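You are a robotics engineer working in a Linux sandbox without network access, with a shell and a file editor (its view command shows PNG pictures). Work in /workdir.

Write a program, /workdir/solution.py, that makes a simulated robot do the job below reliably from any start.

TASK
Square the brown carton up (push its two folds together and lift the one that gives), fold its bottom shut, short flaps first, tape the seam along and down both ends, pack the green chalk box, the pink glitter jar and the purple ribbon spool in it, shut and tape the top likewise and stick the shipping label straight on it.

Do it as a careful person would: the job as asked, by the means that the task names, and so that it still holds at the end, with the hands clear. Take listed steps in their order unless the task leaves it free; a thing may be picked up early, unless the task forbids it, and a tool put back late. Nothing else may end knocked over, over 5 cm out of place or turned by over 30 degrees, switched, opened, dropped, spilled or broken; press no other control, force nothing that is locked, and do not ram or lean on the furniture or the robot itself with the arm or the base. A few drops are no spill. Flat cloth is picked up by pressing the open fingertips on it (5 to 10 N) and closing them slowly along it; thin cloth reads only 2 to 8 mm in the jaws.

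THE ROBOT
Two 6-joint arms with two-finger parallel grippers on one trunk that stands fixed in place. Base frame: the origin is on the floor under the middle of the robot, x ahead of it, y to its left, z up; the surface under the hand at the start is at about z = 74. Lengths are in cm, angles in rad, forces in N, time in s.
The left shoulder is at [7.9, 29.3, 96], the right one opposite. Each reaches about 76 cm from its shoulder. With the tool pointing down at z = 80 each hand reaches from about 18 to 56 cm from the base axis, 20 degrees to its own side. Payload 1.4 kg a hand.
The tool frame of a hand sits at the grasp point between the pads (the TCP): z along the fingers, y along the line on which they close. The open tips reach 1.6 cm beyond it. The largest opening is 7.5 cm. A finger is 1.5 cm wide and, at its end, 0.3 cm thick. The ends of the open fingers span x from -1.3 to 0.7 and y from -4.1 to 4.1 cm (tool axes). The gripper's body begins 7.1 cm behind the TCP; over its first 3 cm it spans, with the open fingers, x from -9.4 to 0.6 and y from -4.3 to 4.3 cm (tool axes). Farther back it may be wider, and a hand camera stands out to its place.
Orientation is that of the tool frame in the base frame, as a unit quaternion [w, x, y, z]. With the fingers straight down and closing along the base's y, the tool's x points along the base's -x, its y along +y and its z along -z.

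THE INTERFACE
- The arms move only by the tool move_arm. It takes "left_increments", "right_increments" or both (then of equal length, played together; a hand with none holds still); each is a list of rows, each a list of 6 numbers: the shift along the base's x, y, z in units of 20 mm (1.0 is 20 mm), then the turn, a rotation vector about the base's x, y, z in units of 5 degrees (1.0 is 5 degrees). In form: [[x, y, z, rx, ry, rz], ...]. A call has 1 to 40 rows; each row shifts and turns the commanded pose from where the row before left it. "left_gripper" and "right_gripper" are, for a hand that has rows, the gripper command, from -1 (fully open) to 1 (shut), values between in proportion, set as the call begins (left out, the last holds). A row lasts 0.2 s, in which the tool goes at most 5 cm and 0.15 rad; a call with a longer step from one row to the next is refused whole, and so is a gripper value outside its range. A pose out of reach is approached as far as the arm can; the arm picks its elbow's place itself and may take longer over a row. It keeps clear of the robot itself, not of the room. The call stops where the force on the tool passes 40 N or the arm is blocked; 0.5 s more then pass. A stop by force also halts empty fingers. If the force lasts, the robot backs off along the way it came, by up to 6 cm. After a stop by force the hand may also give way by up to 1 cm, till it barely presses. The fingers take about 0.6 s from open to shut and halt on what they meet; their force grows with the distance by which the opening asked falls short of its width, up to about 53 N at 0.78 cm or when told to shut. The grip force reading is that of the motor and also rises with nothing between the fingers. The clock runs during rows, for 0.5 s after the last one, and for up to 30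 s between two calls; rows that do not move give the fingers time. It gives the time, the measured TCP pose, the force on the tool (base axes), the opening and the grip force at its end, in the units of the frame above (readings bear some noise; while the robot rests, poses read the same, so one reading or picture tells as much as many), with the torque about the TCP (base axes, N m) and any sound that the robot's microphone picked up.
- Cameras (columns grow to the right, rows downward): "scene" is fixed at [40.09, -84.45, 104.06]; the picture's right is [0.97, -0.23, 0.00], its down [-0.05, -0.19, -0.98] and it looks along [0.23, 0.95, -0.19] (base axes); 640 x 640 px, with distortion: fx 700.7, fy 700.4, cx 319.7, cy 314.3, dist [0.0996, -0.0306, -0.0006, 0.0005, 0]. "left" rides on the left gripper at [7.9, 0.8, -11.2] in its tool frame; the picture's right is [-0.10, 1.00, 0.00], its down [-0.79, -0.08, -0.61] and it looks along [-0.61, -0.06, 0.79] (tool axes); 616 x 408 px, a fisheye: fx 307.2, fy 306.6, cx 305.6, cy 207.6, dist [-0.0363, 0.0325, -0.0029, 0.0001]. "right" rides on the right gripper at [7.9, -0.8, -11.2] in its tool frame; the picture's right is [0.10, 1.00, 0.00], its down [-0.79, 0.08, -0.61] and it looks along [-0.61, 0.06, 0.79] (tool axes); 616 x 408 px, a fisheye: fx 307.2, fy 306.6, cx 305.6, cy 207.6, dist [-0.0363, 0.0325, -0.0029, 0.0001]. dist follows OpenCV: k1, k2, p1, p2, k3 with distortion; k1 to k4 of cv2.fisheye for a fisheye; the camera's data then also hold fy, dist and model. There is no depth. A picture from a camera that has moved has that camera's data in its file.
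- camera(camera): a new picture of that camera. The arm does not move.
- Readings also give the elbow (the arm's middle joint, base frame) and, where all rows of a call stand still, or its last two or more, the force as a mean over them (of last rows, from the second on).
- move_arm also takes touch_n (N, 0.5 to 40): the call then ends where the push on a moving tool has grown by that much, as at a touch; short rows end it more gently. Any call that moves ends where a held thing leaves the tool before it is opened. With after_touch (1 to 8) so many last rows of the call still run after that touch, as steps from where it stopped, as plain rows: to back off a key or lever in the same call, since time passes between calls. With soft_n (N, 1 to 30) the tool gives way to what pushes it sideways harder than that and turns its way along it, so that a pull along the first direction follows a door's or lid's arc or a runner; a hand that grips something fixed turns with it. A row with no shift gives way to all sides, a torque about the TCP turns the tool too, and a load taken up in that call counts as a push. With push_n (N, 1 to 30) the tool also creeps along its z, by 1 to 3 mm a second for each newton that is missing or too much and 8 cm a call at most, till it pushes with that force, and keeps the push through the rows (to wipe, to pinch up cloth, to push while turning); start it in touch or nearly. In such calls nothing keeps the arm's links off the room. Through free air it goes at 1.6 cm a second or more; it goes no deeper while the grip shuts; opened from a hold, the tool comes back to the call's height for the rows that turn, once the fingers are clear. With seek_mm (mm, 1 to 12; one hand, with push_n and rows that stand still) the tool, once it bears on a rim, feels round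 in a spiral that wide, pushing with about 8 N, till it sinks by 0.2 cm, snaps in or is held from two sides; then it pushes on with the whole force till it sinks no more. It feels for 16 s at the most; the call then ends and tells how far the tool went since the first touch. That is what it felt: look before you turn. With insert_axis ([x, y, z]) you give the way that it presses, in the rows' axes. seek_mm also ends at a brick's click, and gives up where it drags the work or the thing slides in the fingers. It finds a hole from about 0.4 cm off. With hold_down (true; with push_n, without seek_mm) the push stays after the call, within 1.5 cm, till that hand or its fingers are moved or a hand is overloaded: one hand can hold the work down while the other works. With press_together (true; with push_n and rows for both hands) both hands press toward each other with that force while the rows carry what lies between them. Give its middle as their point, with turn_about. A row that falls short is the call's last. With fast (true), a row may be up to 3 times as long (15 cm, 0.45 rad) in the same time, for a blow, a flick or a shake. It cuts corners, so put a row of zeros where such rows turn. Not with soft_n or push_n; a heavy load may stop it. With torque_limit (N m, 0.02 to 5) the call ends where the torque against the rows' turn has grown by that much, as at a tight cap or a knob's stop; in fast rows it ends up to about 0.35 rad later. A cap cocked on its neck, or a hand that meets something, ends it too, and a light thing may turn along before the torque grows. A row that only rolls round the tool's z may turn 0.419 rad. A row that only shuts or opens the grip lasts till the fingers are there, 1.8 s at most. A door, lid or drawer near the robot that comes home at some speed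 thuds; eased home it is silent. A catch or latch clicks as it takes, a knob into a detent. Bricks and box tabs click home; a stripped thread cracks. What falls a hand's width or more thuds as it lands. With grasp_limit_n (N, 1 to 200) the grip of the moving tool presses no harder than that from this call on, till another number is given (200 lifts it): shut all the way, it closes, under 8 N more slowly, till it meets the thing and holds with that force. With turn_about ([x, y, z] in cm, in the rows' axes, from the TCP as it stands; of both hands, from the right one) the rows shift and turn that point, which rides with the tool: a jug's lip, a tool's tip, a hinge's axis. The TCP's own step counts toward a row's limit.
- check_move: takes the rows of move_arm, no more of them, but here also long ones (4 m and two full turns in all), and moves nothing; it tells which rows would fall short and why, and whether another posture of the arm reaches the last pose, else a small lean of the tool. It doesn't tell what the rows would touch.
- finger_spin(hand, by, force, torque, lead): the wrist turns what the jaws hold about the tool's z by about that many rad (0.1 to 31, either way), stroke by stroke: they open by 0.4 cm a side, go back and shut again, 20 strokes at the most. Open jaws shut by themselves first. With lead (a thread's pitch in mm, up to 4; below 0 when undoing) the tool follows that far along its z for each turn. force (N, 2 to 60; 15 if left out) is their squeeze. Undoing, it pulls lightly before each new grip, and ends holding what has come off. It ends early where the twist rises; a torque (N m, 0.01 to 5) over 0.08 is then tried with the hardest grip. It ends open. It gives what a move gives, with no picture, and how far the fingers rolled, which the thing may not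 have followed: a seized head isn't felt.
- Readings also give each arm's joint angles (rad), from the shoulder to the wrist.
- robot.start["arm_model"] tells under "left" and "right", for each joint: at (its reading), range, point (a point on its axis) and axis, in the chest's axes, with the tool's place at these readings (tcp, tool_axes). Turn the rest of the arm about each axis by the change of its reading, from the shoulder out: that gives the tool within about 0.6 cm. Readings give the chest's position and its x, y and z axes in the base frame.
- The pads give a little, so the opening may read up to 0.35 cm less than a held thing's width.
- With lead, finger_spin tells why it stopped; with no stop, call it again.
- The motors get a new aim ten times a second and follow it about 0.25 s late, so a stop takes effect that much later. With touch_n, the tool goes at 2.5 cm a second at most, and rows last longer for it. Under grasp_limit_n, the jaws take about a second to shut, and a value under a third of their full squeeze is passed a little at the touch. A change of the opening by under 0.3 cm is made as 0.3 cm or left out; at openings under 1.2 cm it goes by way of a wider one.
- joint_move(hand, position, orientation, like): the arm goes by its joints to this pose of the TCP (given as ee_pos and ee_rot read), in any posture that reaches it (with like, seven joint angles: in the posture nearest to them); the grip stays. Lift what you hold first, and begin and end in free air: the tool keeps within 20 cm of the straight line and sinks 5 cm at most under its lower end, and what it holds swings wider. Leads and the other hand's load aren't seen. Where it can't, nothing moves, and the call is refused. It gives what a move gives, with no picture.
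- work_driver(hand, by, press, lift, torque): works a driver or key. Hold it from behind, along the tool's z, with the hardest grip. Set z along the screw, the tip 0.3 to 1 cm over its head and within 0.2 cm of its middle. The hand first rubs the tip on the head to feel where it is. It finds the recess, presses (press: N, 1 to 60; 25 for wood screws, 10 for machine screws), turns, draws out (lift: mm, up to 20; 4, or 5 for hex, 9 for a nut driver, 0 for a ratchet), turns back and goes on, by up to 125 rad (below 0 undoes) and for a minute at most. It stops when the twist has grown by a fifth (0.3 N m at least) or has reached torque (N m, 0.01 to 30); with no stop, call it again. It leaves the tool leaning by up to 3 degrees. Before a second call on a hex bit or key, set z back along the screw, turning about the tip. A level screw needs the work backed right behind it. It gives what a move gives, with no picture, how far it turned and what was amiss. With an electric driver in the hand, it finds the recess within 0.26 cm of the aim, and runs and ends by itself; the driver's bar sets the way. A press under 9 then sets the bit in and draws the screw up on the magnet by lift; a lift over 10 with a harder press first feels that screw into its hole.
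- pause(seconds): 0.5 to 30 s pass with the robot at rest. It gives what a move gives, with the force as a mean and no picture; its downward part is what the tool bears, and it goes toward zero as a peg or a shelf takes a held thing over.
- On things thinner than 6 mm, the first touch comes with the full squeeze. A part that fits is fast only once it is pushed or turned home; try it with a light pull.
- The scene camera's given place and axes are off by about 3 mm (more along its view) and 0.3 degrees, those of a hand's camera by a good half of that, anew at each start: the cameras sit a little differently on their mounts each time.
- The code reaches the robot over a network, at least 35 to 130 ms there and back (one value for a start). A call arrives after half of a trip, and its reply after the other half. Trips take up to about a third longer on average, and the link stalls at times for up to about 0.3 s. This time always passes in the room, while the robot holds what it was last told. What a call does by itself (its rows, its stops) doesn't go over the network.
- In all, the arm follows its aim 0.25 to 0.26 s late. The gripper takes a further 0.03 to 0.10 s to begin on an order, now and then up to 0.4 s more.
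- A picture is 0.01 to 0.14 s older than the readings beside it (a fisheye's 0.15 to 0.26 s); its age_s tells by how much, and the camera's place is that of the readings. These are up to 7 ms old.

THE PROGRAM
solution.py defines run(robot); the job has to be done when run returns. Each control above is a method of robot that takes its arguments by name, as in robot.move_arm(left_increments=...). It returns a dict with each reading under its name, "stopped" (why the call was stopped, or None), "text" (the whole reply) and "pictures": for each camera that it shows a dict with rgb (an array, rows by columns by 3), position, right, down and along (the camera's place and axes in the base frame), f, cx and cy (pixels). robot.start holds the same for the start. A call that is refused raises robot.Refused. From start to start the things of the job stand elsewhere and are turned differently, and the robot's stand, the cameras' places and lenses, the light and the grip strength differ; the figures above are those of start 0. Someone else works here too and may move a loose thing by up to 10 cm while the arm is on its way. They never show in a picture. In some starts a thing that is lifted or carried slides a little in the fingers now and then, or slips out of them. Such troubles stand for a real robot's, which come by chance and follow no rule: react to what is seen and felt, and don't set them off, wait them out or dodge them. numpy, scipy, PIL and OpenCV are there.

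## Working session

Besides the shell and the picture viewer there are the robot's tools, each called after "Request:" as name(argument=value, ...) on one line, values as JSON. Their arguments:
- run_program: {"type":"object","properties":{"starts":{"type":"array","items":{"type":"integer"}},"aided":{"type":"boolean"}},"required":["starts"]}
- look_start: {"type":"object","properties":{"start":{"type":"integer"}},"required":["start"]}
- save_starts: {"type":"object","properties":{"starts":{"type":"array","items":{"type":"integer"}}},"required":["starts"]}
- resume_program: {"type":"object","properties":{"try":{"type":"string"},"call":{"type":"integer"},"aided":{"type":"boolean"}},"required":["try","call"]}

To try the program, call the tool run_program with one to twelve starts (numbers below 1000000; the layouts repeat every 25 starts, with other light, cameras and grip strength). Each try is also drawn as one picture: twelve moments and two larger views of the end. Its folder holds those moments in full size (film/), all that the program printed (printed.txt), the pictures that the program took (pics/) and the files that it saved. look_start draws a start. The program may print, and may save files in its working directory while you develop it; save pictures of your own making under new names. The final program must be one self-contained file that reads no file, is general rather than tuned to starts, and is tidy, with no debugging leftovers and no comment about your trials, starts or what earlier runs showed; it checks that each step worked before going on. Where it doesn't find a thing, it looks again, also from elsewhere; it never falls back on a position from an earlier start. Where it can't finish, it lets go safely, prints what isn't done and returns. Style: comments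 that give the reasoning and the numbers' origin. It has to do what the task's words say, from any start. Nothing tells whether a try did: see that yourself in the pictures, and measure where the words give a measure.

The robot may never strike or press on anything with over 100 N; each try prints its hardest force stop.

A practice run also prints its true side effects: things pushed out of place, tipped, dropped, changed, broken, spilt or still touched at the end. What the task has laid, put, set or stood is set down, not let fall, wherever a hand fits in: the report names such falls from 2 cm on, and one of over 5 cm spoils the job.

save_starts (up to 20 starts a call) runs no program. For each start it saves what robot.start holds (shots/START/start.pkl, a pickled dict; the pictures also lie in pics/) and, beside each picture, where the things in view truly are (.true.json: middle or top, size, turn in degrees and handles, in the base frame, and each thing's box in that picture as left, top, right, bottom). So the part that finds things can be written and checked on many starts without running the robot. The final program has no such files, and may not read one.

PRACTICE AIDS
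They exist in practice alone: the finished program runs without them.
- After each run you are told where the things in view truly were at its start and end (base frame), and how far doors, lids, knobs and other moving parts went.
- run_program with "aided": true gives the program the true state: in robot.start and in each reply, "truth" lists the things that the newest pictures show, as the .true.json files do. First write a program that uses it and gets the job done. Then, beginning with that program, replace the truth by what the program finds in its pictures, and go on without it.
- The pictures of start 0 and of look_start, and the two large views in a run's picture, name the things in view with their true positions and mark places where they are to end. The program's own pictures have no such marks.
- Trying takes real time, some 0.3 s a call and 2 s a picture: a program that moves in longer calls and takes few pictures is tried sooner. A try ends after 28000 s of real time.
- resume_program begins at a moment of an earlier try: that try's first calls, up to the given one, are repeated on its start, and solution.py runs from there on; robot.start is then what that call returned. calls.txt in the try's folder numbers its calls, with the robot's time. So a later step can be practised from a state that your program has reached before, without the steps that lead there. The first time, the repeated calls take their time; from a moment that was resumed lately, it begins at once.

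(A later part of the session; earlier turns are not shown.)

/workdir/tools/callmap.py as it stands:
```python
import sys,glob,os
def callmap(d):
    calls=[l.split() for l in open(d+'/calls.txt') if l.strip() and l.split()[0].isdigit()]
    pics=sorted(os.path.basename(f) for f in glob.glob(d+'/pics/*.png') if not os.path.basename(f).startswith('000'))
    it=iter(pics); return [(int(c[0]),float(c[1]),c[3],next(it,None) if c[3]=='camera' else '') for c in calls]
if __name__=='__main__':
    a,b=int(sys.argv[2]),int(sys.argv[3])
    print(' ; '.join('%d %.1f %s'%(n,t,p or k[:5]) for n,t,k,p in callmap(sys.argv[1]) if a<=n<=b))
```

Request:
run_program(starts=[262,263,264,265,266,267,268,269,270,271,272,273])

```text
start 262: the program ran to its end; ended at 1478 s after 756 calls; force stops 0; side effects: none; picture: runs/146_start262/film.png
truly, at the start (base frame, cm): brown carton middle [51.9, -13.6, 74.2], turned -72.0 degrees; green chalk box middle [41.7, 4.7, 75.2], turned 95.0 degrees; brown carton inside top [47.7, -14.9, 81.3], turned -72.0 degrees; pink glitter jar middle [57.4, 10.4, 75.8], turned 72.0 degrees; purple ribbon spool middle [50.0, 10.2, 75.4], turned -180.0 degrees; shipping label middle [65.9, 15.2, 81.5], turned -79.0 degrees; brown carton left bottom flap middle [43.2, -13.3, 74.8], turned to 0.0 degrees (shut 90.0, open 0.0); brown carton front bottom flap middle [43.7, -16.2, 74.2], turned to 0.0 degrees (shut 90.0, open 0.0); brown carton back bottom flap middle [48.1, -29.5, 75.1], turned to 0.0 degrees (shut 90.0, open 0.0); brown carton left wall middle [51.0, -10.7, 74.8], turned to 2.0 degrees (shut 90.0, open 0.0); brown carton right bottom flap middle [49.4, -32.3, 74.4], turned to -0.0 degrees (shut 90.0,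 open 0.0); brown carton back wall middle [56.3, -26.8, 75.1], turned to 178.0 degrees (shut 90.0, open 0.0); brown carton right wall middle [57.2, -29.7, 74.4], turned to 2.0 degrees (shut 90.0, open 0.0); brown carton left top flap middle [58.8, -8.1, 74.8], turned to 0.0 degrees (shut 90.0, open 0.0); brown carton front top flap middle [60.1, -10.9, 74.2], turned to 0.0 degrees (shut 90.0, open 0.0); brown carton back top flap middle [64.5, -24.2, 75.1], turned to 0.0 degrees (shut 90.0, open 0.0)
truly, at the end (base frame, cm): brown carton middle [54.7, -11.3, 79.2], turned -41.0 degrees; shipping label middle [48.3, -19.3, 84.5], turned -132.0 degrees; blue tape gun middle [56.1, -54.5, 76.9], turned 11.0 degrees; brown carton back wall middle [45.3, -22.3, 79.2], turned to 91.0 degrees (shut 90.0, open 0.0); brown carton back top flap middle [47.7, -19.6, 84.3], turned to 90.1 degrees (shut 90.0, open 0.0)
truly, parts that move: brown carton left bottom flap turns from 90 (shut) to 0 (open) degrees: 0 at the start, 0 to 144.8 on the way, 89.7 at the end; brown carton front bottom flap turns from 90 (shut) to 0 (open) degrees: 0 at the start, -1.5 to 90.3 on the way, 90 at the end; brown carton back bottom flap turns from 90 (shut) to 0 (open) degrees: 0 at the start, -12.7 to 90.3 on the way, 90 at the end; brown carton left wall turns from 90 (shut) to 0 (open) degrees: 2 at the start, 2 to 135 on the way, 89 at the end; brown carton right bottom flap turns from 90 (shut) to 0 (open) degrees: -0 at the start, -0 to 139.2 on the way, 89.7 at the end; brown carton back wall turns from 90 (shut) to 0 (open) degrees: 178 at the start, 45 to 178 on the way, 91 at the end; brown carton right wall turns from 90 (shut) to 0 (open) degrees: 2 at the start, 2 to 135 on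 the way, 89 at the end; brown carton left top flap turns from 90 (shut) to 0 (open) degrees: 0 at the start, 0 to 145.1 on the way, 89.9 at the end
Could not make room: stopped in row 3 (left hand): the held thing left the tool; the commanded pose is now the measured one
Could not tape its bottom: stopped in row 7 (right hand): the held thing left the tool; the commanded pose is now the measured one
The carton is packed, taped and labelled.

start 263: the program ran to its end; ended at 1236 s after 612 calls; force stops 0; side effects: none; picture: runs/146_start263/film.png
truly, at the start (base frame, cm): brown carton middle [49.2, -5.8, 74.2], turned -96.0 degrees; green chalk box middle [39.5, 16.3, 75.2], turned -33.0 degrees; brown carton inside top [44.7, -5.3, 81.3], turned -96.0 degrees; pink glitter jar middle [52.9, 12.9, 75.8], turned 92.0 degrees; purple ribbon spool middle [38.4, 30.0, 75.4], turned -95.0 degrees; shipping label middle [56.2, 27.0, 81.5], turned -70.0 degrees; brown carton front bottom flap middle [40.6, -4.9, 74.2], turned to 0.0 degrees (shut 90.0, open 0.0); brown carton left bottom flap middle [41.3, -1.9, 74.8], turned to 0.0 degrees (shut 90.0, open 0.0); brown carton back bottom flap middle [39.2, -18.8, 75.1], turned to 0.0 degrees (shut 90.0, open 0.0); brown carton right bottom flap middle [39.2, -21.8, 74.4], turned to -0.0 degrees (shut 90.0, open 0.0); label feeder middle [59.3, 28.1, 77.7], turned -70.0 degrees; brown carton left wall middle [49.5, -2.8, 74.8], turned to 2.0 degrees (shut 90.0, open 0.0); brown carton back wall middle [47.7, -19.7, 75.1], turned to 178.0 degrees (shut 90.0, open 0.0); brown carton right wall middle [47.4, -22.7, 74.4], turned to 2.0 degrees (shut 90.0, open 0.0); brown carton left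 top flap middle [57.7, -3.6, 74.8], turned to 0.0 degrees (shut 90.0, open 0.0); brown carton front top flap middle [57.8, -6.7, 74.2], turned to 0.0 degrees (shut 90.0, open 0.0)
truly, at the end (base frame, cm): brown carton middle [56.0, -10.3, 79.2], turned -45.0 degrees; shipping label middle [48.7, -17.7, 84.5], turned -136.0 degrees; blue tape gun middle [50.7, -45.1, 76.9], turned -8.0 degrees; brown carton back wall middle [45.9, -20.5, 79.2], turned to 90.3 degrees (shut 90.0, open 0.0); brown carton back top flap middle [48.4, -18.0, 84.3], turned to 90.1 degrees (shut 90.0, open 0.0); label feeder middle [59.3, 28.1, 77.7], turned -70.0 degrees
truly, parts that move: brown carton front bottom flap turns from 90 (shut) to 0 (open) degrees: 0 at the start, -1.5 to 90.4 on the way, 90 at the end; brown carton left bottom flap turns from 90 (shut) to 0 (open) degrees: 0 at the start, 0 to 145.3 on the way, 89.7 at the end; brown carton back bottom flap turns from 90 (shut) to 0 (open) degrees: 0 at the start, -12.8 to 90.3 on the way, 90 at the end; brown carton right bottom flap turns from 90 (shut) to 0 (open) degrees: -0 at the start, -0 to 137.3 on the way, 89.7 at the end; brown carton left wall turns from 90 (shut) to 0 (open) degrees: 2 at the start, 2 to 135 on the way, 89.7 at the end; brown carton back wall turns from 90 (shut) to 0 (open) degrees: 178 at the start, 45 to 178 on the way, 90.3 at the end; brown carton right wall turns from 90 (shut) to 0 (open) degrees: 2 at the start, 2 to 92.4 on the way, 89.7 at the end; brown carton left top flap turns from 90 (shut) to 0 (open) degrees: 0 at the start, 0 to 146.5 on the way, 89.9 at the end
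The carton is packed, taped and labelled.

start 264: the program ran to its end; ended at 1319 s after 672 calls; force stops 0; side effects: none; picture: runs/146_start264/film.png
truly, at the start (base frame, cm): brown carton middle [41.2, -15.8, 74.2], turned -72.0 degrees; green chalk box middle [34.2, 16.4, 75.2], turned -81.0 degrees; brown carton inside top [37.0, -17.1, 81.3], turned -72.0 degrees; pink glitter jar middle [35.8, 3.2, 75.8], turned 148.0 degrees; purple ribbon spool middle [43.5, 8.4, 75.4], turned 171.0 degrees; shipping label middle [58.5, 9.5, 81.5], turned -84.0 degrees; brown carton left bottom flap middle [32.5, -15.5, 74.8], turned to 0.0 degrees (shut 90.0, open 0.0); brown carton front bottom flap middle [33.0, -18.4, 74.2], turned to 0.0 degrees (shut 90.0, open 0.0); brown carton left wall middle [40.3, -12.9, 74.8], turned to 2.0 degrees (shut 90.0, open 0.0); brown carton back bottom flap middle [37.3, -31.7, 75.1], turned to 0.0 degrees (shut 90.0, open 0.0); brown carton left top flap middle [48.1, -10.4, 74.8], turned to 0.0 degrees (shut 90.0, open 0.0); brown carton back wall middle [45.5, -29.1, 75.1], turned to 178.0 degrees (shut 90.0, open 0.0); brown carton front top flap middle [49.4, -13.1, 74.2], turned to 0.0 degrees (shut 90.0, open 0.0); brown carton right bottom flap middle [38.6, -34.5, 74.4], turned to -0.0 degrees (shut 90.0, open 0.0); brown carton right wall middle [46.5, -32.0, 74.4], turned to 2.0 degrees (shut 90.0, open 0.0); brown carton back top flap middle [53.7, -26.4, 75.1], turned to 0.0 degrees (shut 90.0, open 0.0)
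truly, at the end (base frame, cm): brown carton middle [53.0, -13.2, 79.2], turned -48.0 degrees; shipping label middle [46.0, -20.3, 84.5], turned -139.0 degrees; blue tape gun middle [47.0, -58.4, 76.9], turned 24.0 degrees; brown carton back wall middle [42.5, -23.0, 79.2], turned to 90.9 degrees (shut 90.0, open 0.0); brown carton back top flap middle [45.1, -20.6, 84.3], turned to 90.1 degrees (shut 90.0, open 0.0); brown carton right top flap middle [52.2, -23.0, 83.9], turned to 89.9 degrees (shut 90.0, open 0.0); brown carton right wall middle [54.6, -25.7, 79.2], turned to 89.1 degrees (shut 90.0, open 0.0)
truly, parts that move: brown carton left bottom flap turns from 90 (shut) to 0 (open) degrees: 0 at the start, 0 to 146 on the way, 89.7 at the end; brown carton front bottom flap turns from 90 (shut) to 0 (open) degrees: 0 at the start, -1.6 to 90.3 on the way, 90 at the end; brown carton left wall turns from 90 (shut) to 0 (open) degrees: 2 at the start, 2 to 135 on the way, 89.1 at the end; brown carton back bottom flap turns from 90 (shut) to 0 (open) degrees: 0 at the start, -16.8 to 90.3 on the way, 90 at the end; brown carton left top flap turns from 90 (shut) to 0 (open) degrees: 0 at the start, 0 to 145.4 on the way, 89.9 at the end; brown carton back wall turns from 90 (shut) to 0 (open) degrees: 178 at the start, 45 to 178 on the way, 90.9 at the end; brown carton front top flap turns from 90 (shut) to 0 (open) degrees: 0 at the start, 0 to 90.3 on the way, 90.2 at the end; brown carton right bottom flap turns from 90 (shut) to 0 (open) degrees: -0 at the start, -0 to 140.1 on the way, 89.7 at the end
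The carton is packed, taped and labelled.

start 265: the program ran to its end; ended at 1429 s after 704 calls; force stops 0; side effects: none; picture: runs/146_start265/film.png
truly, at the start (base frame, cm): brown carton middle [53.8, -19.3, 74.2], turned -120.0 degrees; green chalk box middle [34.3, -4.4, 75.2], turned -125.0 degrees; brown carton inside top [50.0, -17.0, 81.3], turned -120.0 degrees; pink glitter jar middle [34.6, 11.4, 75.8], turned -30.0 degrees; purple ribbon spool middle [43.0, 6.7, 75.4], turned -120.0 degrees; shipping label middle [55.5, 11.5, 81.5], turned -123.0 degrees; brown carton back bottom flap middle [39.3, -27.0, 75.1], turned to 0.0 degrees (shut 90.0, open 0.0); brown carton right bottom flap middle [38.1, -29.8, 74.4], turned to -0.0 degrees (shut 90.0, open 0.0); label feeder middle [58.2, 9.7, 77.7], turned -123.0 degrees; brown carton front bottom flap middle [46.4, -14.9, 74.2], turned to 0.0 degrees (shut 90.0, open 0.0); brown carton left bottom flap middle [48.2, -12.5, 74.8], turned to 0.0 degrees (shut 90.0, open 0.0); brown carton back wall middle [46.7, -31.3, 75.1], turned to 178.0 degrees (shut 90.0, open 0.0); brown carton left wall middle [55.3, -16.7, 74.8], turned to 2.0 degrees (shut 90.0, open 0.0); brown carton back top flap middle [54.2, -35.7, 75.1], turned to 0.0 degrees (shut 90.0, open 0.0); brown carton front top flap middle [61.3, -23.7, 74.2], turned to 0.0 degrees (shut 90.0, open 0.0); brown carton left top flap middle [62.4, -20.9, 74.8], turned to 0.0 degrees (shut 90.0, open 0.0)
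truly, at the end (base frame, cm): brown carton middle [55.2, -9.0, 79.2], turned -45.0 degrees; shipping label middle [48.2, -16.2, 84.5], turned -135.0 degrees; blue tape gun middle [45.3, -57.1, 76.9], turned 14.0 degrees; brown carton back wall middle [45.1, -19.3, 79.2], turned to 90.3 degrees (shut 90.0, open 0.0); brown carton back top flap middle [47.6, -16.7, 84.3], turned to 90.1 degrees (shut 90.0, open 0.0)
truly, parts that move: brown carton back bottom flap turns from 90 (shut) to 0 (open) degrees: 0 at the start, -15.9 to 90.3 on the way, 90 at the end; brown carton right bottom flap turns from 90 (shut) to 0 (open) degrees: -0 at the start, -0 to 139.6 on the way, 89.7 at the end; brown carton front bottom flap turns from 90 (shut) to 0 (open) degrees: 0 at the start, -1.6 to 90.3 on the way, 90 at the end; brown carton left bottom flap turns from 90 (shut) to 0 (open) degrees: 0 at the start, 0 to 145.7 on the way, 89.7 at the end; brown carton back wall turns from 90 (shut) to 0 (open) degrees: 178 at the start, 45 to 178 on the way, 90.3 at the end; brown carton left wall turns from 90 (shut) to 0 (open) degrees: 2 at the start, 2 to 135 on the way, 89.7 at the end; brown carton back top flap turns from 90 (shut) to 0 (open) degrees: 0 at the start, -1.6 to 90.3 on the way, 90.1 at the end; brown carton front top flap turns from 90 (shut) to 0 (open) degrees: 0 at the start, 0 to 89.8 on the way, 89.7 at the end
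The carton is packed, taped and labelled.

start 266: the program ran to its end; ended at 1352 s after 671 calls; force stops 0; side effects: none; picture: runs/146_start266/film.png
truly, at the start (base frame, cm): brown carton middle [49.1, -18.8, 74.2], turned -25.0 degrees; green chalk box middle [47.6, 6.9, 75.2], turned 154.0 degrees; brown carton inside top [47.2, -22.9, 81.3], turned -25.0 degrees; pink glitter jar middle [42.6, 19.6, 75.8], turned 144.0 degrees; purple ribbon spool middle [60.7, -4.2, 75.4], turned 5.0 degrees; shipping label middle [57.7, 25.9, 81.5], turned -99.0 degrees; brown carton left bottom flap middle [42.9, -25.0, 74.8], turned to 0.0 degrees (shut 90.0, open 0.0); brown carton left wall middle [46.4, -17.5, 74.8], turned to 2.0 degrees (shut 90.0, open 0.0); brown carton front bottom flap middle [45.5, -26.6, 74.2], turned to 0.0 degrees (shut 90.0, open 0.0); brown carton left top flap middle [49.9, -10.1, 74.8], turned to 0.0 degrees (shut 90.0, open 0.0); brown carton front top flap middle [52.8, -11.0, 74.2], turned to 0.0 degrees (shut 90.0, open 0.0); label feeder middle [60.9, 25.3, 77.7], turned -99.0 degrees; brown carton back bottom flap middle [58.1, -32.6, 75.1], turned to 0.0 degrees (shut 90.0, open 0.0); brown carton back wall middle [61.8, -24.8, 75.1], turned to 178.0 degrees (shut 90.0, open 0.0); brown carton back top flap middle [65.5, -16.9, 75.1], turned to 0.0 degrees (shut 90.0, open 0.0)
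truly, at the end (base frame, cm): brown carton middle [56.5, -10.1, 79.2], turned -48.0 degrees; shipping label middle [49.0, -17.3, 84.5], turned -138.0 degrees; blue tape gun middle [54.9, -53.8, 76.9], turned 22.0 degrees; brown carton back wall middle [46.1, -20.1, 79.2], turned to 91.7 degrees (shut 90.0, open 0.0); brown carton back top flap middle [48.8, -17.7, 84.3], turned to 90.1 degrees (shut 90.0, open 0.0)
truly, parts that move: brown carton left bottom flap turns from 90 (shut) to 0 (open) degrees: 0 at the start, 0 to 146.7 on the way, 89.7 at the end; brown carton left wall turns from 90 (shut) to 0 (open) degrees: 2 at the start, 2 to 135 on the way, 88.3 at the end; brown carton front bottom flap turns from 90 (shut) to 0 (open) degrees: 0 at the start, -1.5 to 90.3 on the way, 90 at the end; brown carton left top flap turns from 90 (shut) to 0 (open) degrees: 0 at the start, 0 to 145.7 on the way, 89.8 at the end; brown carton front top flap turns from 90 (shut) to 0 (open) degrees: 0 at the start, 0 to 90 on the way, 89.9 at the end; brown carton back bottom flap turns from 90 (shut) to 0 (open) degrees: 0 at the start, -9.9 to 90.3 on the way, 90 at the end; brown carton back wall turns from 90 (shut) to 0 (open) degrees: 178 at the start, 45 to 178 on the way, 91.7 at the end; brown carton back top flap turns from 90 (shut) to 0 (open) degrees: 0 at the start, -1.9 to 90.4 on the way, 90.1 at the end
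The carton is packed, taped and labelled.

start 267: the program ran to its end; ended at 1281 s after 622 calls; force stops 0; side effects: none; picture: runs/146_start267/film.png
truly, at the start (base frame, cm): green chalk box middle [34.8, 24.7, 75.2], turned -21.0 degrees; brown carton inside top [53.9, -8.9, 81.3], turned -169.0 degrees; pink glitter jar middle [50.2, 23.0, 75.8], turned -36.0 degrees; purple ribbon spool middle [46.3, 6.7, 75.4], turned -54.0 degrees; shipping label middle [58.8, 17.5, 81.5], turned -90.0 degrees; brown carton right bottom flap middle [36.5, -8.3, 74.4], turned to -0.0 degrees (shut 90.0, open 0.0); brown carton back bottom flap middle [39.4, -7.3, 75.1], turned to 0.0 degrees (shut 90.0, open 0.0); brown carton right wall middle [38.0, -16.4, 74.4], turned to 2.0 degrees (shut 90.0, open 0.0); brown carton back wall middle [40.9, -15.8, 75.1], turned to 178.0 degrees (shut 90.0, open 0.0); brown carton right top flap middle [39.5, -24.5, 74.4], turned to -0.0 degrees (shut 90.0, open 0.0); brown carton back top flap middle [42.5, -24.3, 75.1], turned to 0.0 degrees (shut 90.0, open 0.0); brown carton front bottom flap middle [53.1, -4.8, 74.2], turned to 0.0 degrees (shut 90.0, open 0.0); brown carton left bottom flap middle [56.1, -4.6, 74.8], turned to 0.0 degrees (shut 90.0, open 0.0); brown carton left wall middle [57.7, -12.7, 74.8], turned to 2.0 degrees (shut 90.0, open 0.0); brown carton front top flap middle [56.3, -21.7, 74.2], turned to 0.0 degrees (shut 90.0, open 0.0); brown carton left top flap middle [59.2, -20.8, 74.8], turned to 0.0 degrees (shut 90.0, open 0.0)
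truly, at the end (base frame, cm): brown carton middle [55.9, -9.6, 79.2], turned -43.0 degrees; shipping label middle [58.8, 17.5, 81.5], turned -90.0 degrees; brown carton back top flap middle [47.6, -18.4, 87.0], turned to 40.6 degrees (shut 90.0, open 0.0); brown carton back wall middle [46.0, -20.1, 79.2], turned to 90.1 degrees (shut 90.0, open 0.0)
truly, parts that move: brown carton right bottom flap turns from 90 (shut) to 0 (open) degrees: -0 at the start, -0 to 138 on the way, 89.7 at the end; brown carton back bottom flap turns from 90 (shut) to 0 (open) degrees: 0 at the start, -25.8 to 90 on the way, 90 at the end; brown carton right wall turns from 90 (shut) to 0 (open) degrees: 2 at the start, 2 to 135 on the way, 89.9 at the end; brown carton back wall turns from 90 (shut) to 0 (open) degrees: 178 at the start, 45 to 178 on the way, 90.1 at the end; brown carton right top flap turns from 90 (shut) to 0 (open) degrees: -0 at the start, -0.1 to 141.3 on the way, 85.8 at the end; brown carton back top flap turns from 90 (shut) to 0 (open) degrees: 0 at the start, -1.5 to 74.7 on the way, 40.6 at the end; brown carton front bottom flap turns from 90 (shut) to 0 (open) degrees: 0 at the start, -2.3 to 90.4 on the way, 90.1 at the end; brown carton left bottom flap turns from 90 (shut) to 0 (open) degrees: 0 at the start, 0 to 145.1 on the way, 89.7 at the end
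Could not tape its top: stopped in row 21 (right hand): the held thing left the tool; the commanded pose is now the measured one
Could not tape its top: stopped in row 3 (right hand): the arm was blocked (hand on something outside); the commanded pose is now the measured one
Could not tape its top: stopped in row 3 (right hand): the arm was blocked (hand on something outside); the commanded pose is now the measured one
Could not tape its top: stopped in row 3 (right hand): the arm was blocked (hand on something outside); the commanded pose is now the measured one
Could not put the gun back: stopped in row 3 (right hand): the arm was blocked (hand on something outside); the commanded pose is now the measured one
Could not put the gun back: stopped in row 3 (right hand): the arm was blocked (hand on something outside); the commanded pose is now the measured one
Could not put the gun back: stopped in row 3 (right hand): the arm was blocked (hand on something outside); the commanded pose is now the measured one
Could not put the gun back: stopped in row 3 (right hand): the arm was blocked (hand on something outside); the commanded pose is now the measured one
Not done: tape its top, stick the label on, put the gun back

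start 268: the program ran to its end; ended at 1381 s after 724 calls; force stops 0; side effects: none; picture: runs/146_start268/film.png
truly, at the start (base frame, cm): brown carton middle [50.0, -14.8, 74.2], turned -56.0 degrees; green chalk box middle [47.0, 19.1, 75.2], turned -120.0 degrees; brown carton inside top [46.3, -17.2, 81.3], turned -56.0 degrees; pink glitter jar middle [34.8, -3.1, 75.8], turned 104.0 degrees; purple ribbon spool middle [47.0, 3.3, 75.4], turned -156.0 degrees; shipping label middle [58.4, 5.6, 81.5], turned -64.0 degrees; brown carton left bottom flap middle [41.5, -16.8, 74.8], turned to 0.0 degrees (shut 90.0, open 0.0); brown carton front bottom flap middle [42.9, -19.6, 74.2], turned to 0.0 degrees (shut 90.0, open 0.0); brown carton left wall middle [48.4, -12.3, 74.8], turned to 2.0 degrees (shut 90.0, open 0.0); brown carton back bottom flap middle [50.7, -31.2, 75.1], turned to 0.0 degrees (shut 90.0, open 0.0); brown carton left top flap middle [55.2, -7.7, 74.8], turned to 0.0 degrees (shut 90.0, open 0.0); brown carton front top flap middle [57.2, -9.9, 74.2], turned to 0.0 degrees (shut 90.0, open 0.0); brown carton right bottom flap middle [52.7, -33.5, 74.4], turned to -0.0 degrees (shut 90.0, open 0.0); brown carton back wall middle [57.8, -26.4, 75.1], turned to 178.0 degrees (shut 90.0, open 0.0); brown carton right wall middle [59.5, -28.9, 74.4], turned to 2.0 degrees (shut 90.0, open 0.0); brown carton back top flap middle [65.0, -21.6, 75.1], turned to 0.0 degrees (shut 90.0, open 0.0)
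truly, at the end (base frame, cm): brown carton middle [56.8, -11.4, 79.2], turned -46.0 degrees; shipping label middle [49.3, -18.5, 84.5], turned -135.0 degrees; blue tape gun middle [55.8, -61.9, 76.9], turned 17.0 degrees; brown carton back wall middle [46.8, -21.6, 79.2], turned to 91.3 degrees (shut 90.0, open 0.0); brown carton back top flap middle [49.3, -19.2, 84.3], turned to 90.2 degrees (shut 90.0, open 0.0)
truly, parts that move: brown carton left bottom flap turns from 90 (shut) to 0 (open) degrees: 0 at the start, 0 to 146.2 on the way, 89.7 at the end; brown carton front bottom flap turns from 90 (shut) to 0 (open) degrees: 0 at the start, -3.3 to 90.4 on the way, 90 at the end; brown carton left wall turns from 90 (shut) to 0 (open) degrees: 2 at the start, 2 to 135 on the way, 88.7 at the end; brown carton back bottom flap turns from 90 (shut) to 0 (open) degrees: 0 at the start, -31.2 to 90.3 on the way, 90 at the end; brown carton left top flap turns from 90 (shut) to 0 (open) degrees: 0 at the start, 0 to 144.9 on the way, 89.8 at the end; brown carton front top flap turns from 90 (shut) to 0 (open) degrees: 0 at the start, -0.1 to 90.3 on the way, 90.2 at the end; brown carton right bottom flap turns from 90 (shut) to 0 (open) degrees: -0 at the start, -0.1 to 144.4 on the way, 89.7 at the end; brown carton back wall turns from 90 (shut) to 0 (open) degrees: 178 at the start, 45 to 178 on the way, 91.3 at the end
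The carton is packed, taped and labelled.

start 269: the program ran to its end; ended at 1388 s after 699 calls; force stops 0; side effects: none; picture: runs/146_start269/film.png
truly, at the start (base frame, cm): brown carton middle [36.7, -6.5, 74.2], turned -87.0 degrees; green chalk box middle [42.1, 11.0, 75.2], turned -14.0 degrees; brown carton inside top [32.3, -6.7, 81.3], turned -87.0 degrees; pink glitter jar middle [35.6, 20.8, 75.8], turned -18.0 degrees; purple ribbon spool middle [32.4, 32.1, 75.4], turned 57.0 degrees; shipping label middle [55.8, 14.0, 81.5], turned -104.0 degrees; brown carton front bottom flap middle [28.1, -6.9, 74.2], turned to 0.0 degrees (shut 90.0, open 0.0); brown carton left bottom flap middle [28.4, -3.9, 74.8], turned to 0.0 degrees (shut 90.0, open 0.0); brown carton left wall middle [36.6, -3.5, 74.8], turned to 2.0 degrees (shut 90.0, open 0.0); brown carton back bottom flap middle [28.7, -20.9, 75.1], turned to 0.0 degrees (shut 90.0, open 0.0); brown carton back wall middle [37.4, -20.5, 75.1], turned to 178.0 degrees (shut 90.0, open 0.0); brown carton right bottom flap middle [29.3, -23.9, 74.4], turned to -0.0 degrees (shut 90.0, open 0.0); brown carton right wall middle [37.5, -23.5, 74.4], turned to 2.0 degrees (shut 90.0, open 0.0); brown carton left top flap middle [44.8, -3.2, 74.8], turned to 0.0 degrees (shut 90.0, open 0.0); brown carton front top flap middle [45.4, -6.1, 74.2], turned to 0.0 degrees (shut 90.0, open 0.0); brown carton back top flap middle [46.0, -20.1, 75.1], turned to 0.0 degrees (shut 90.0, open 0.0)
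truly, at the end (base frame, cm): brown carton middle [55.5, -11.4, 79.2], turned -46.0 degrees; shipping label middle [48.6, -18.5, 84.5], turned -136.0 degrees; blue tape gun middle [47.2, -47.1, 76.9], turned 1.0 degrees; brown carton back wall middle [45.4, -21.6, 79.2], turned to 91.3 degrees (shut 90.0, open 0.0); brown carton back top flap middle [48.0, -19.1, 84.3], turned to 90.1 degrees (shut 90.0, open 0.0); brown carton right top flap middle [55.0, -21.3, 83.9], turned to 89.8 degrees (shut 90.0, open 0.0)
truly, parts that move: brown carton front bottom flap turns from 90 (shut) to 0 (open) degrees: 0 at the start, -1.2 to 90.3 on the way, 90 at the end; brown carton left bottom flap turns from 90 (shut) to 0 (open) degrees: 0 at the start, 0 to 147.1 on the way, 89.7 at the end; brown carton left wall turns from 90 (shut) to 0 (open) degrees: 2 at the start, 2 to 135 on the way, 88.7 at the end; brown carton back bottom flap turns from 90 (shut) to 0 (open) degrees: 0 at the start, -12.4 to 90.3 on the way, 90 at the end; brown carton back wall turns from 90 (shut) to 0 (open) degrees: 178 at the start, 45 to 178 on the way, 91.3 at the end; brown carton right bottom flap turns from 90 (shut) to 0 (open) degrees: -0 at the start, -0 to 145.5 on the way, 89.7 at the end; brown carton right wall turns from 90 (shut) to 0 (open) degrees: 2 at the start, 2 to 135 on the way, 88.7 at the end; brown carton left top flap turns from 90 (shut) to 0 (open) degrees: 0 at the start, 0 to 146.4 on the way, 89.8 at the end
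Could not pack it: stopped in row 1 (left hand): the held thing left the tool; the commanded pose is now the measured one
The carton is packed, taped and labelled.

start 270: the program ran to its end; ended at 1352 s after 660 calls; force stops 0; side effects: none; picture: runs/146_start270/film.png
truly, at the start (base frame, cm): green chalk box middle [47.4, 19.1, 75.2], turned -159.0 degrees; brown carton inside top [54.2, -4.0, 81.3], turned -176.0 degrees; pink glitter jar middle [49.8, 29.3, 75.8], turned -31.0 degrees; purple ribbon spool middle [34.7, 8.0, 75.4], turned 68.0 degrees; shipping label middle [58.8, 17.5, 81.5], turned -90.0 degrees; brown carton right wall middle [37.6, -9.6, 74.4], turned to 2.0 degrees (shut 90.0, open 0.0); brown carton back wall middle [40.6, -9.4, 75.1], turned to 178.0 degrees (shut 90.0, open 0.0); brown carton right top flap middle [38.2, -17.8, 74.4], turned to -0.0 degrees (shut 90.0, open 0.0); brown carton right bottom flap middle [37.0, -1.4, 74.4], turned to -0.0 degrees (shut 90.0, open 0.0); brown carton back top flap middle [41.2, -18.0, 75.1], turned to 0.0 degrees (shut 90.0, open 0.0); brown carton back bottom flap middle [40.0, -0.8, 75.1], turned to 0.0 degrees (shut 90.0, open 0.0); brown carton front top flap middle [55.2, -17.0, 74.2], turned to 0.0 degrees (shut 90.0, open 0.0); brown carton front bottom flap middle [53.9, 0.2, 74.2], turned to 0.0 degrees (shut 90.0, open 0.0); brown carton left wall middle [57.6, -8.2, 74.8], turned to 2.0 degrees (shut 90.0, open 0.0); brown carton left top flap middle [58.1, -16.4, 74.8], turned to 0.0 degrees (shut 90.0, open 0.0); brown carton left bottom flap middle [57.0, 0.0, 74.8], turned to 0.0 degrees (shut 90.0, open 0.0)
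truly, at the end (base frame, cm): brown carton middle [53.2, -10.4, 79.2], turned -47.0 degrees; shipping label middle [45.9, -17.8, 84.5], turned -139.0 degrees; blue tape gun middle [52.7, -50.0, 76.9], turned 10.0 degrees; brown carton back wall middle [43.2, -20.8, 79.2], turned to 92.8 degrees (shut 90.0, open 0.0); brown carton back top flap middle [45.8, -18.3, 84.3], turned to 90.1 degrees (shut 90.0, open 0.0)
truly, parts that move: brown carton right wall turns from 90 (shut) to 0 (open) degrees: 2 at the start, 2 to 92.3 on the way, 87.2 at the end; brown carton back wall turns from 90 (shut) to 0 (open) degrees: 178 at the start, 45 to 178 on the way, 92.8 at the end; brown carton right top flap turns from 90 (shut) to 0 (open) degrees: -0 at the start, -0.1 to 144.7 on the way, 89.9 at the end; brown carton right bottom flap turns from 90 (shut) to 0 (open) degrees: -0 at the start, -0 to 147.9 on the way, 89.7 at the end; brown carton back top flap turns from 90 (shut) to 0 (open) degrees: 0 at the start, -1.5 to 90.4 on the way, 90.1 at the end; brown carton back bottom flap turns from 90 (shut) to 0 (open) degrees: 0 at the start, -17.8 to 90.3 on the way, 90 at the end; brown carton front top flap turns from 90 (shut) to 0 (open) degrees: 0 at the start, 0 to 90.3 on the way, 90.2 at the end; brown carton front bottom flap turns from 90 (shut) to 0 (open) degrees: 0 at the start, -1.5 to 90.3 on the way, 90 at the end
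The carton is packed, taped and labelled.

start 271: the program ran to its end; ended at 1416 s after 707 calls; force stops 0; side effects: none; picture: runs/146_start271/film.png
truly, at the start (base frame, cm): brown carton middle [49.4, -13.1, 74.2], turned -99.0 degrees; green chalk box middle [36.9, 4.6, 75.2], turned 36.0 degrees; brown carton inside top [45.0, -12.4, 81.3], turned -99.0 degrees; pink glitter jar middle [32.5, -6.3, 75.8], turned 153.0 degrees; purple ribbon spool middle [51.0, 6.9, 75.4], turned -62.0 degrees; shipping label middle [64.7, 2.7, 81.5], turned -64.0 degrees; brown carton back bottom flap middle [38.7, -25.5, 75.1], turned to 0.0 degrees (shut 90.0, open 0.0); brown carton front bottom flap middle [40.9, -11.7, 74.2], turned to 0.0 degrees (shut 90.0, open 0.0); brown carton back wall middle [47.2, -26.9, 75.1], turned to 178.0 degrees (shut 90.0, open 0.0); brown carton left bottom flap middle [41.7, -8.8, 74.8], turned to 0.0 degrees (shut 90.0, open 0.0); brown carton left wall middle [49.9, -10.1, 74.8], turned to 2.0 degrees (shut 90.0, open 0.0); brown carton back top flap middle [55.8, -28.2, 75.1], turned to 0.0 degrees (shut 90.0, open 0.0); brown carton front top flap middle [57.9, -14.4, 74.2], turned to 0.0 degrees (shut 90.0, open 0.0); brown carton left top flap middle [58.0, -11.4, 74.8], turned to 0.0 degrees (shut 90.0, open 0.0); label feeder middle [67.6, 4.2, 77.7], turned -64.0 degrees; blue tape gun middle [55.7, -48.4, 76.9], turned 7.0 degrees
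truly, at the end (base frame, cm): brown carton middle [56.6, -13.3, 79.2], turned -45.0 degrees; shipping label middle [49.2, -20.9, 84.5], turned -136.0 degrees; blue tape gun middle [55.3, -48.5, 76.9], turned 6.0 degrees; brown carton back wall middle [46.5, -23.6, 79.2], turned to 91.0 degrees (shut 90.0, open 0.0); brown carton back top flap middle [49.1, -21.1, 84.3], turned to 90.1 degrees (shut 90.0, open 0.0); brown carton right top flap middle [56.2, -23.2, 83.9], turned to 89.9 degrees (shut 90.0, open 0.0)
truly, parts that move: brown carton back bottom flap turns from 90 (shut) to 0 (open) degrees: 0 at the start, -15.6 to 90.3 on the way, 90 at the end; brown carton front bottom flap turns from 90 (shut) to 0 (open) degrees: 0 at the start, -1.8 to 90.3 on the way, 90 at the end; brown carton back wall turns from 90 (shut) to 0 (open) degrees: 178 at the start, 45 to 178 on the way, 91 at the end; brown carton left bottom flap turns from 90 (shut) to 0 (open) degrees: 0 at the start, 0 to 147.1 on the way, 89.7 at the end; brown carton left wall turns from 90 (shut) to 0 (open) degrees: 2 at the start, 2 to 135 on the way, 89 at the end; brown carton back top flap turns from 90 (shut) to 0 (open) degrees: 0 at the start, -1.3 to 90.4 on the way, 90.1 at the end; brown carton front top flap turns from 90 (shut) to 0 (open) degrees: 0 at the start, 0 to 90.3 on the way, 90.2 at the end; brown carton left top flap turns from 90 (shut) to 0 (open) degrees: 0 at the start, 0 to 146.6 on the way, 89.9 at the end
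Could not pack it: stopped in row 3 (left hand): the held thing left the tool; the commanded pose is now the measured one
The carton is packed, taped and labelled.

start 272: the program ran to its end; ended at 1242 s after 602 calls; force stops 0; side effects: none; picture: runs/146_start272/film.png
truly, at the start (base frame, cm): brown carton middle [51.5, -22.5, 74.2], turned -109.0 degrees; green chalk box middle [35.0, 1.4, 75.2], turned 178.0 degrees; brown carton inside top [47.3, -21.1, 81.3], turned -109.0 degrees; pink glitter jar middle [45.3, 5.6, 75.8], turned 76.0 degrees; purple ribbon spool middle [49.6, -4.6, 75.4], turned -148.0 degrees; shipping label middle [62.6, 4.2, 81.5], turned -73.0 degrees; brown carton front bottom flap middle [43.3, -19.7, 74.2], turned to 0.0 degrees (shut 90.0, open 0.0); brown carton left bottom flap middle [44.6, -17.0, 74.8], turned to 0.0 degrees (shut 90.0, open 0.0); brown carton back bottom flap middle [38.8, -33.0, 75.1], turned to 0.0 degrees (shut 90.0, open 0.0); brown carton right bottom flap middle [38.2, -36.0, 74.4], turned to -0.0 degrees (shut 90.0, open 0.0); brown carton left wall middle [52.5, -19.6, 74.8], turned to 2.0 degrees (shut 90.0, open 0.0); brown carton back wall middle [47.0, -35.8, 75.1], turned to 178.0 degrees (shut 90.0, open 0.0); brown carton right wall middle [46.1, -38.6, 74.4], turned to 2.0 degrees (shut 90.0, open 0.0); brown carton left top flap middle [60.3, -22.3, 74.8], turned to 0.0 degrees (shut 90.0, open 0.0); brown carton front top flap middle [59.7, -25.3, 74.2], turned to 0.0 degrees (shut 90.0, open 0.0); brown carton back top flap middle [55.2, -38.5, 75.1], turned to 0.0 degrees (shut 90.0, open 0.0)
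truly, at the end (base frame, cm): brown carton middle [55.3, -10.8, 79.2], turned -44.0 degrees; shipping label middle [47.8, -18.5, 84.5], turned -134.0 degrees; blue tape gun middle [48.4, -65.2, 76.9], turned 26.0 degrees; brown carton back wall middle [45.6, -21.4, 79.2], turned to 91.7 degrees (shut 90.0, open 0.0); brown carton back top flap middle [48.1, -18.8, 84.3], turned to 90.1 degrees (shut 90.0, open 0.0); brown carton right top flap middle [55.1, -20.8, 83.9], turned to 89.9 degrees (shut 90.0, open 0.0)
truly, parts that move: brown carton front bottom flap turns from 90 (shut) to 0 (open) degrees: 0 at the start, -3.1 to 90.4 on the way, 90 at the end; brown carton left bottom flap turns from 90 (shut) to 0 (open) degrees: 0 at the start, 0 to 147 on the way, 89.7 at the end; brown carton back bottom flap turns from 90 (shut) to 0 (open) degrees: 0 at the start, -27.4 to 90.3 on the way, 90 at the end; brown carton right bottom flap turns from 90 (shut) to 0 (open) degrees: -0 at the start, -0 to 146.2 on the way, 89.7 at the end; brown carton left wall turns from 90 (shut) to 0 (open) degrees: 2 at the start, 2 to 135 on the way, 88.3 at the end; brown carton back wall turns from 90 (shut) to 0 (open) degrees: 178 at the start, 45 to 178 on the way, 91.7 at the end; brown carton right wall turns from 90 (shut) to 0 (open) degrees: 2 at the start, 2 to 135 on the way, 88.3 at the end; brown carton left top flap turns from 90 (shut) to 0 (open) degrees: 0 at the start, 0 to 145.9 on the way, 89.9 at the end
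The carton is packed, taped and labelled.

start 273: the program ran to its end; ended at 1241 s after 623 calls; force stops 0; side effects: none; picture: runs/146_start273/film.png
truly, at the start (base frame, cm): brown carton middle [45.6, -12.9, 74.2], turned -94.0 degrees; green chalk box middle [35.9, 13.0, 75.2], turned -142.0 degrees; brown carton inside top [41.2, -12.6, 81.3], turned -94.0 degrees; pink glitter jar middle [51.5, 18.4, 75.8], turned -58.0 degrees; purple ribbon spool middle [57.9, -0.1, 75.4], turned 105.0 degrees; shipping label middle [62.3, 17.5, 81.5], turned -102.0 degrees; brown carton left bottom flap middle [37.6, -9.3, 74.8], turned to 0.0 degrees (shut 90.0, open 0.0); brown carton front bottom flap middle [37.0, -12.3, 74.2], turned to 0.0 degrees (shut 90.0, open 0.0); brown carton left wall middle [45.8, -9.9, 74.8], turned to 2.0 degrees (shut 90.0, open 0.0); brown carton back bottom flap middle [36.0, -26.2, 75.1], turned to 0.0 degrees (shut 90.0, open 0.0); brown carton right bottom flap middle [36.2, -29.3, 74.4], turned to -0.0 degrees (shut 90.0, open 0.0); brown carton back wall middle [44.6, -26.8, 75.1], turned to 178.0 degrees (shut 90.0, open 0.0); brown carton left top flap middle [54.0, -10.5, 74.8], turned to 0.0 degrees (shut 90.0, open 0.0); brown carton right wall middle [44.4, -29.9, 74.4], turned to 2.0 degrees (shut 90.0, open 0.0); brown carton front top flap middle [54.2, -13.5, 74.2], turned to 0.0 degrees (shut 90.0, open 0.0); brown carton back top flap middle [53.2, -27.5, 75.1], turned to 0.0 degrees (shut 90.0, open 0.0)
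truly, at the end (base frame, cm): brown carton middle [54.9, -10.1, 79.2], turned -41.0 degrees; shipping label middle [48.8, -17.5, 84.5], turned -132.0 degrees; blue tape gun middle [51.4, -51.2, 76.9], turned 33.0 degrees; brown carton back wall middle [45.6, -21.0, 79.2], turned to 91.0 degrees (shut 90.0, open 0.0); brown carton back top flap middle [48.0, -18.3, 84.3], turned to 90.1 degrees (shut 90.0, open 0.0)
truly, parts that move: brown carton left bottom flap turns from 90 (shut) to 0 (open) degrees: 0 at the start, 0 to 145.2 on the way, 89.7 at the end; brown carton front bottom flap turns from 90 (shut) to 0 (open) degrees: 0 at the start, -1.5 to 90.3 on the way, 90 at the end; brown carton left wall turns from 90 (shut) to 0 (open) degrees: 2 at the start, 2 to 135 on the way, 89 at the end; brown carton back bottom flap turns from 90 (shut) to 0 (open) degrees: 0 at the start, -16.4 to 90.3 on the way, 90 at the end; brown carton right bottom flap turns from 90 (shut) to 0 (open) degrees: -0 at the start, -0 to 140 on the way, 89.7 at the end; brown carton back wall turns from 90 (shut) to 0 (open) degrees: 178 at the start, 45 to 178 on the way, 91 at the end; brown carton left top flap turns from 90 (shut) to 0 (open) degrees: 0 at the start, 0 to 144.9 on the way, 89.8 at the end; brown carton right wall turns from 90 (shut) to 0 (open) degrees: 2 at the start, 2 to 135 on the way, 89 at the end
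The carton is packed, taped and labelled.
```

```bash
cd /workdir
python3 tools/callmap.py runs/146_start267 490 560; grep -n "^def slide" -A32 src/*.py | cut -d- -f3- | cut -c1-130; grep -n "^def reach_over" -A45 src/*.py | cut -d- -f3- | cut -c1-130; sed -n 1,38p src/60_tape.py
```

```text
490 1009.5 521_right.png ; 491 1012.1 move_ ; 492 1012.2 523_right.png ; 493 1020.4 move_ ; 494 1020.4 525_right.png ; 495 1021.7 move_ ; 496 1022.7 move_ ; 497 1023.6 move_ ; 498 1024.6 move_ ; 499 1026.6 move_ ; 500 1026.7 531_right.png ; 501 1028.3 move_ ; 502 1030.3 move_ ; 503 1035.7 move_ ; 504 1036.7 move_ ; 505 1040.0 move_ ; 506 1044.9 move_ ; 507 1045.0 538_left.png ; 508 1048.1 move_ ; 509 1048.2 540_right.png ; 510 1048.3 541_scene.png ; 511 1053.9 move_ ; 512 1056.6 move_ ; 513 1056.6 544_right.png ; 514 1058.7 move_ ; 515 1058.8 546_right.png ; 516 1062.0 move_ ; 517 1065.9 move_ ; 518 1067.7 move_ ; 519 1069.4 move_ ; 520 1070.3 move_ ; 521 1074.4 move_ ; 522 1075.5 move_ ; 523 1080.5 move_ ; 524 1080.5 555_left.png ; 525 1083.7 move_ ; 526 1083.8 557_right.png ; 527 1084.0 558_scene.png ; 528 1089.5 move_ ; 529 1092.1 move_ ; 530 1092.3 561_right.png ; 531 1094.4 move_ ; 532 1094.5 563_right.png ; 533 1097.4 move_ ; 534 1101.5 move_ ; 535 1103.3 move_ ; 536 1104.9 move_ ; 537 1105.9 move_ ; 538 1110.0 move_ ; 539 1111.2 move_ ; 540 1116.1 move_ ; 541 1116.2 572_left.png ; 542 1119.3 move_ ; 543 1119.4 574_right.png ; 544 1119.5 575_scene.png ; 545 1124.9 move_ ; 546 1127.5 move_ ; 547 1127.6 578_right.png ; 548 1129.8 move_ ; 549 1129.9 580_right.png ; 550 1132.8 move_ ; 551 1136.8 move_ ; 552 1138.6 move_ ; 553 1140.5 move_ ; 554 1141.4 move_ ; 555 1145.3 move_ ; 556 1146.5 move_ ; 557 1148.5 move_ ; 558 1148.6 589_right.png ; 559 1152.8 move_ ; 560 1152.9 591_right.png

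    """Presses the fingertips on a thing, where they grip better than the table does, and slides it."""
    def move(poses, up=0.0, speed=1.0, **options):
        paths = {side: rig.line(side, *[pose @ grip + up * Z for pose in poses], speed=speed, spin=0.06)
                 for side, grip in grips.items()}
        count = max(map(len, paths.values()))
        rig.play({side: [path[k * len(path) // count] for k in range(count)] for side, path in paths.items()},
                 **options)

    move(way[:1], speed=0.7)
    move(way[:1] * 3, pushes=dict.fromkeys(grips, push))
    move(way[1:], rest=2)
    # The soft arms end about 1 cm short, which is made up for.
    for side in grips:
        grips[side] += -rig.lag(side).clip(-1.5, 1.5) * (1, 1, 0) @ way[-1].R
    move(way[-1:], rest=2)
    move(way[-1:] * 2, pushes=dict.fromkeys(grips, NO_PUSH))
    move(way[-1:], 4)


def next_leg(now, goal):
    """The poses on the next leg of a slide, and whether it is a turn. One hand shifts a carton; it takes
    two, far apart, to turn it, by 40 degrees at a time."""
    turning = np.linalg.norm(goal.p - now.p) < 4
    goal = Pose(goal.p, rot(Z, turning * np.clip(heading(now.R.T @ goal.R[:, 0]), -40, 40)) @ now.R)
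    return [now.toward(goal, t) for t in np.linspace(0, 1, 5)], turning


def drag_flat(rig, goal):
    way, turning = next_leg(rig.things["flat carton"], goal)
    if turning:
        spots = [{side: vec(g * x, g * y, 0.6) for side, g in SIDES.items()}
                 for x, y in product((-14, -8, 8, 14), (-9, 0, 9)) if (way[0].R @ (x, y, 0))[1] > 7]
src/38_square.py:35:def reach_over(rig, name, way, spots):
    """Takes shut fingertips to just over a thing that is to be slid along way, at the best of the
    spots (each for one hand or for both, in the thing's frame). Returns the hands' grips."""
    def grips_at(side, spot):
        """The easiest ways to touch a spot: their ease, the grip, and the arm's balls along the way."""
        # Pressed beyond the table's edge, it would tip.
        borne, grips = on_table(rig, np.array([pose(spot) for pose in way])) / 2, []
        for lean, bearing in product((0, 15, 30, 45), range(0, 360, 30)):
            grip = tip_at(spot, aslant(bearing, lean))
            score = ease(rig, side, [pose @ grip for pose in way[::2]], 0, (name, "table"))
            grips.append((min(1.2, borne, score) - lean / 100, grip))
        return [(score, grip, [arm_balls(side, inverse(side, pose @ grip)[0], hand_balls(0)) for pose in way[::2]])
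                for score, grip in sorted(grips, key=lambda option: -option[0])[:16]]

    def merit(option):
        scores, grips, balls = zip(*option.values())
        lever = np.linalg.norm(grips[0](TIP)[:2])
        if len(option) == 1:
            return scores[0] - 0.02 * lever
        return min(*scores, min(map(to_balls, *balls)) / 4 - 0.5) + 0.06 * lever

    for side in SIDES:
        park(rig, side)
    best = max((dict(zip(option, hands)) for option in spots
                for hands in product(*(grips_at(*spot) for spot in option.items()))), key=merit)
    note("  reach over", list(best), merit(best), [f1(g(TIP)) for _, g, _ in best.values()])  # DEV
    for side, (_, grip, _) in best.items():
        travel(rig, side, eased(rig, side, way[0] @ grip + 4 * Z), gap=0)
    return {side: grip for side, (_, grip, _) in best.items()}


def slide(rig, grips, way, push=-4.5 * Z):
    """Presses the fingertips on a thing, where they grip better than the table does, and slides it."""
    def move(poses, up=0.0, speed=1.0, **options):
        paths = {side: rig.line(side, *[pose @ grip + up * Z for pose in poses], speed=speed, spin=0.06)
                 for side, grip in grips.items()}
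        count = max(map(len, paths.values()))
        rig.play({side: [path[k * len(path) // count] for k in range(count)] for side, path in paths.items()},
                 **options)

    move(way[:1], speed=0.7)
    move(way[:1] * 3, pushes=dict.fromkeys(grips, push))
    move(way[1:], rest=2)
    # The soft arms end about 1 cm short, which is made up for.
    for side in grips:
        grips[side] += -rig.lag(side).clip(-1.5, 1.5) * (1, 1, 0) @ way[-1].R


# ---------------------------------------------------------------- the tape gun
# Frame: origin on the table under the pressure roller as the gun lies on its side plate,
# x from the handle to the head, y toward the blade and the roll.

ROLLER, MIDPLANE, HANDLE = 1.2, 2.9, 2.2  # the roller's radius, the middle plane's height, the handle's width
GUN_WEIGHT, GUN_MIDDLE = 3.5, vec(-12, 5, MIDPLANE)
ROLL = vec(-10.5, 6.2, 5.3)  # the middle of the roll's upper face
GUN_BALLS = np.array([(0, 0, z, 1.4) for z in (-1.6, 0, 1.6)] + [(-3, 1.5, z, 1.8) for z in (-1.2, 1.2)]
                     + [(-10.5 + 2.8 * cosd(t), 6.2 + 2.8 * sind(t), 0, 2.9) for t in range(0, 360, 45)]
                     + [(x, 3.35, 0, 1.9) for x in np.arange(-28.5, -14, 2.5)]) + (0, 0, MIDPLANE, 0)


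def on_handle(x, lean, camera_to_head=False):
    return Pose((x, 3.35, MIDPLANE - 0.4), axes(vec(sind(lean), 0, -cosd(lean)), y=-Y if camera_to_head else Y))


# Only the working grip lets the wrist lead the gun along the seam, but it takes a gun only near by and
# turned to the left. The others reach ever farther, and hold it ever farther from its weight.
WORK_GRIP = on_handle(-19, 10, True)
CARRY_GRIPS = [on_handle(*at) for at in ((-21.5, 10), (-21.5, 25), (-22, 40), (-24, 48))]
TURNED_GRIPS = [on_handle(-21.5, 10, True), on_handle(-23, -10, True)]  # for one that has fallen head toward the robot


def carry_grip(rig, *places):
    """The first grip in which the gun is easily reached at all these places, or else the best."""
    return max(CARRY_GRIPS + TURNED_GRIPS,
               key=lambda grip: min(0.15, *(rig.margin("right", place @ grip) for place in places)))


def burden(rig, grip):
    """Tells the right arm that it bears the gun in this grip."""
    arm = rig.arms["right"]
    arm.holds, arm.held = ("gun", grip), placed(grip.inv(), GUN_BALLS)
    arm.weight, arm.weight_at, arm.push_at = GUN_WEIGHT, grip.inv()(GUN_MIDDLE), grip.inv()(MIDPLANE * Z)
```

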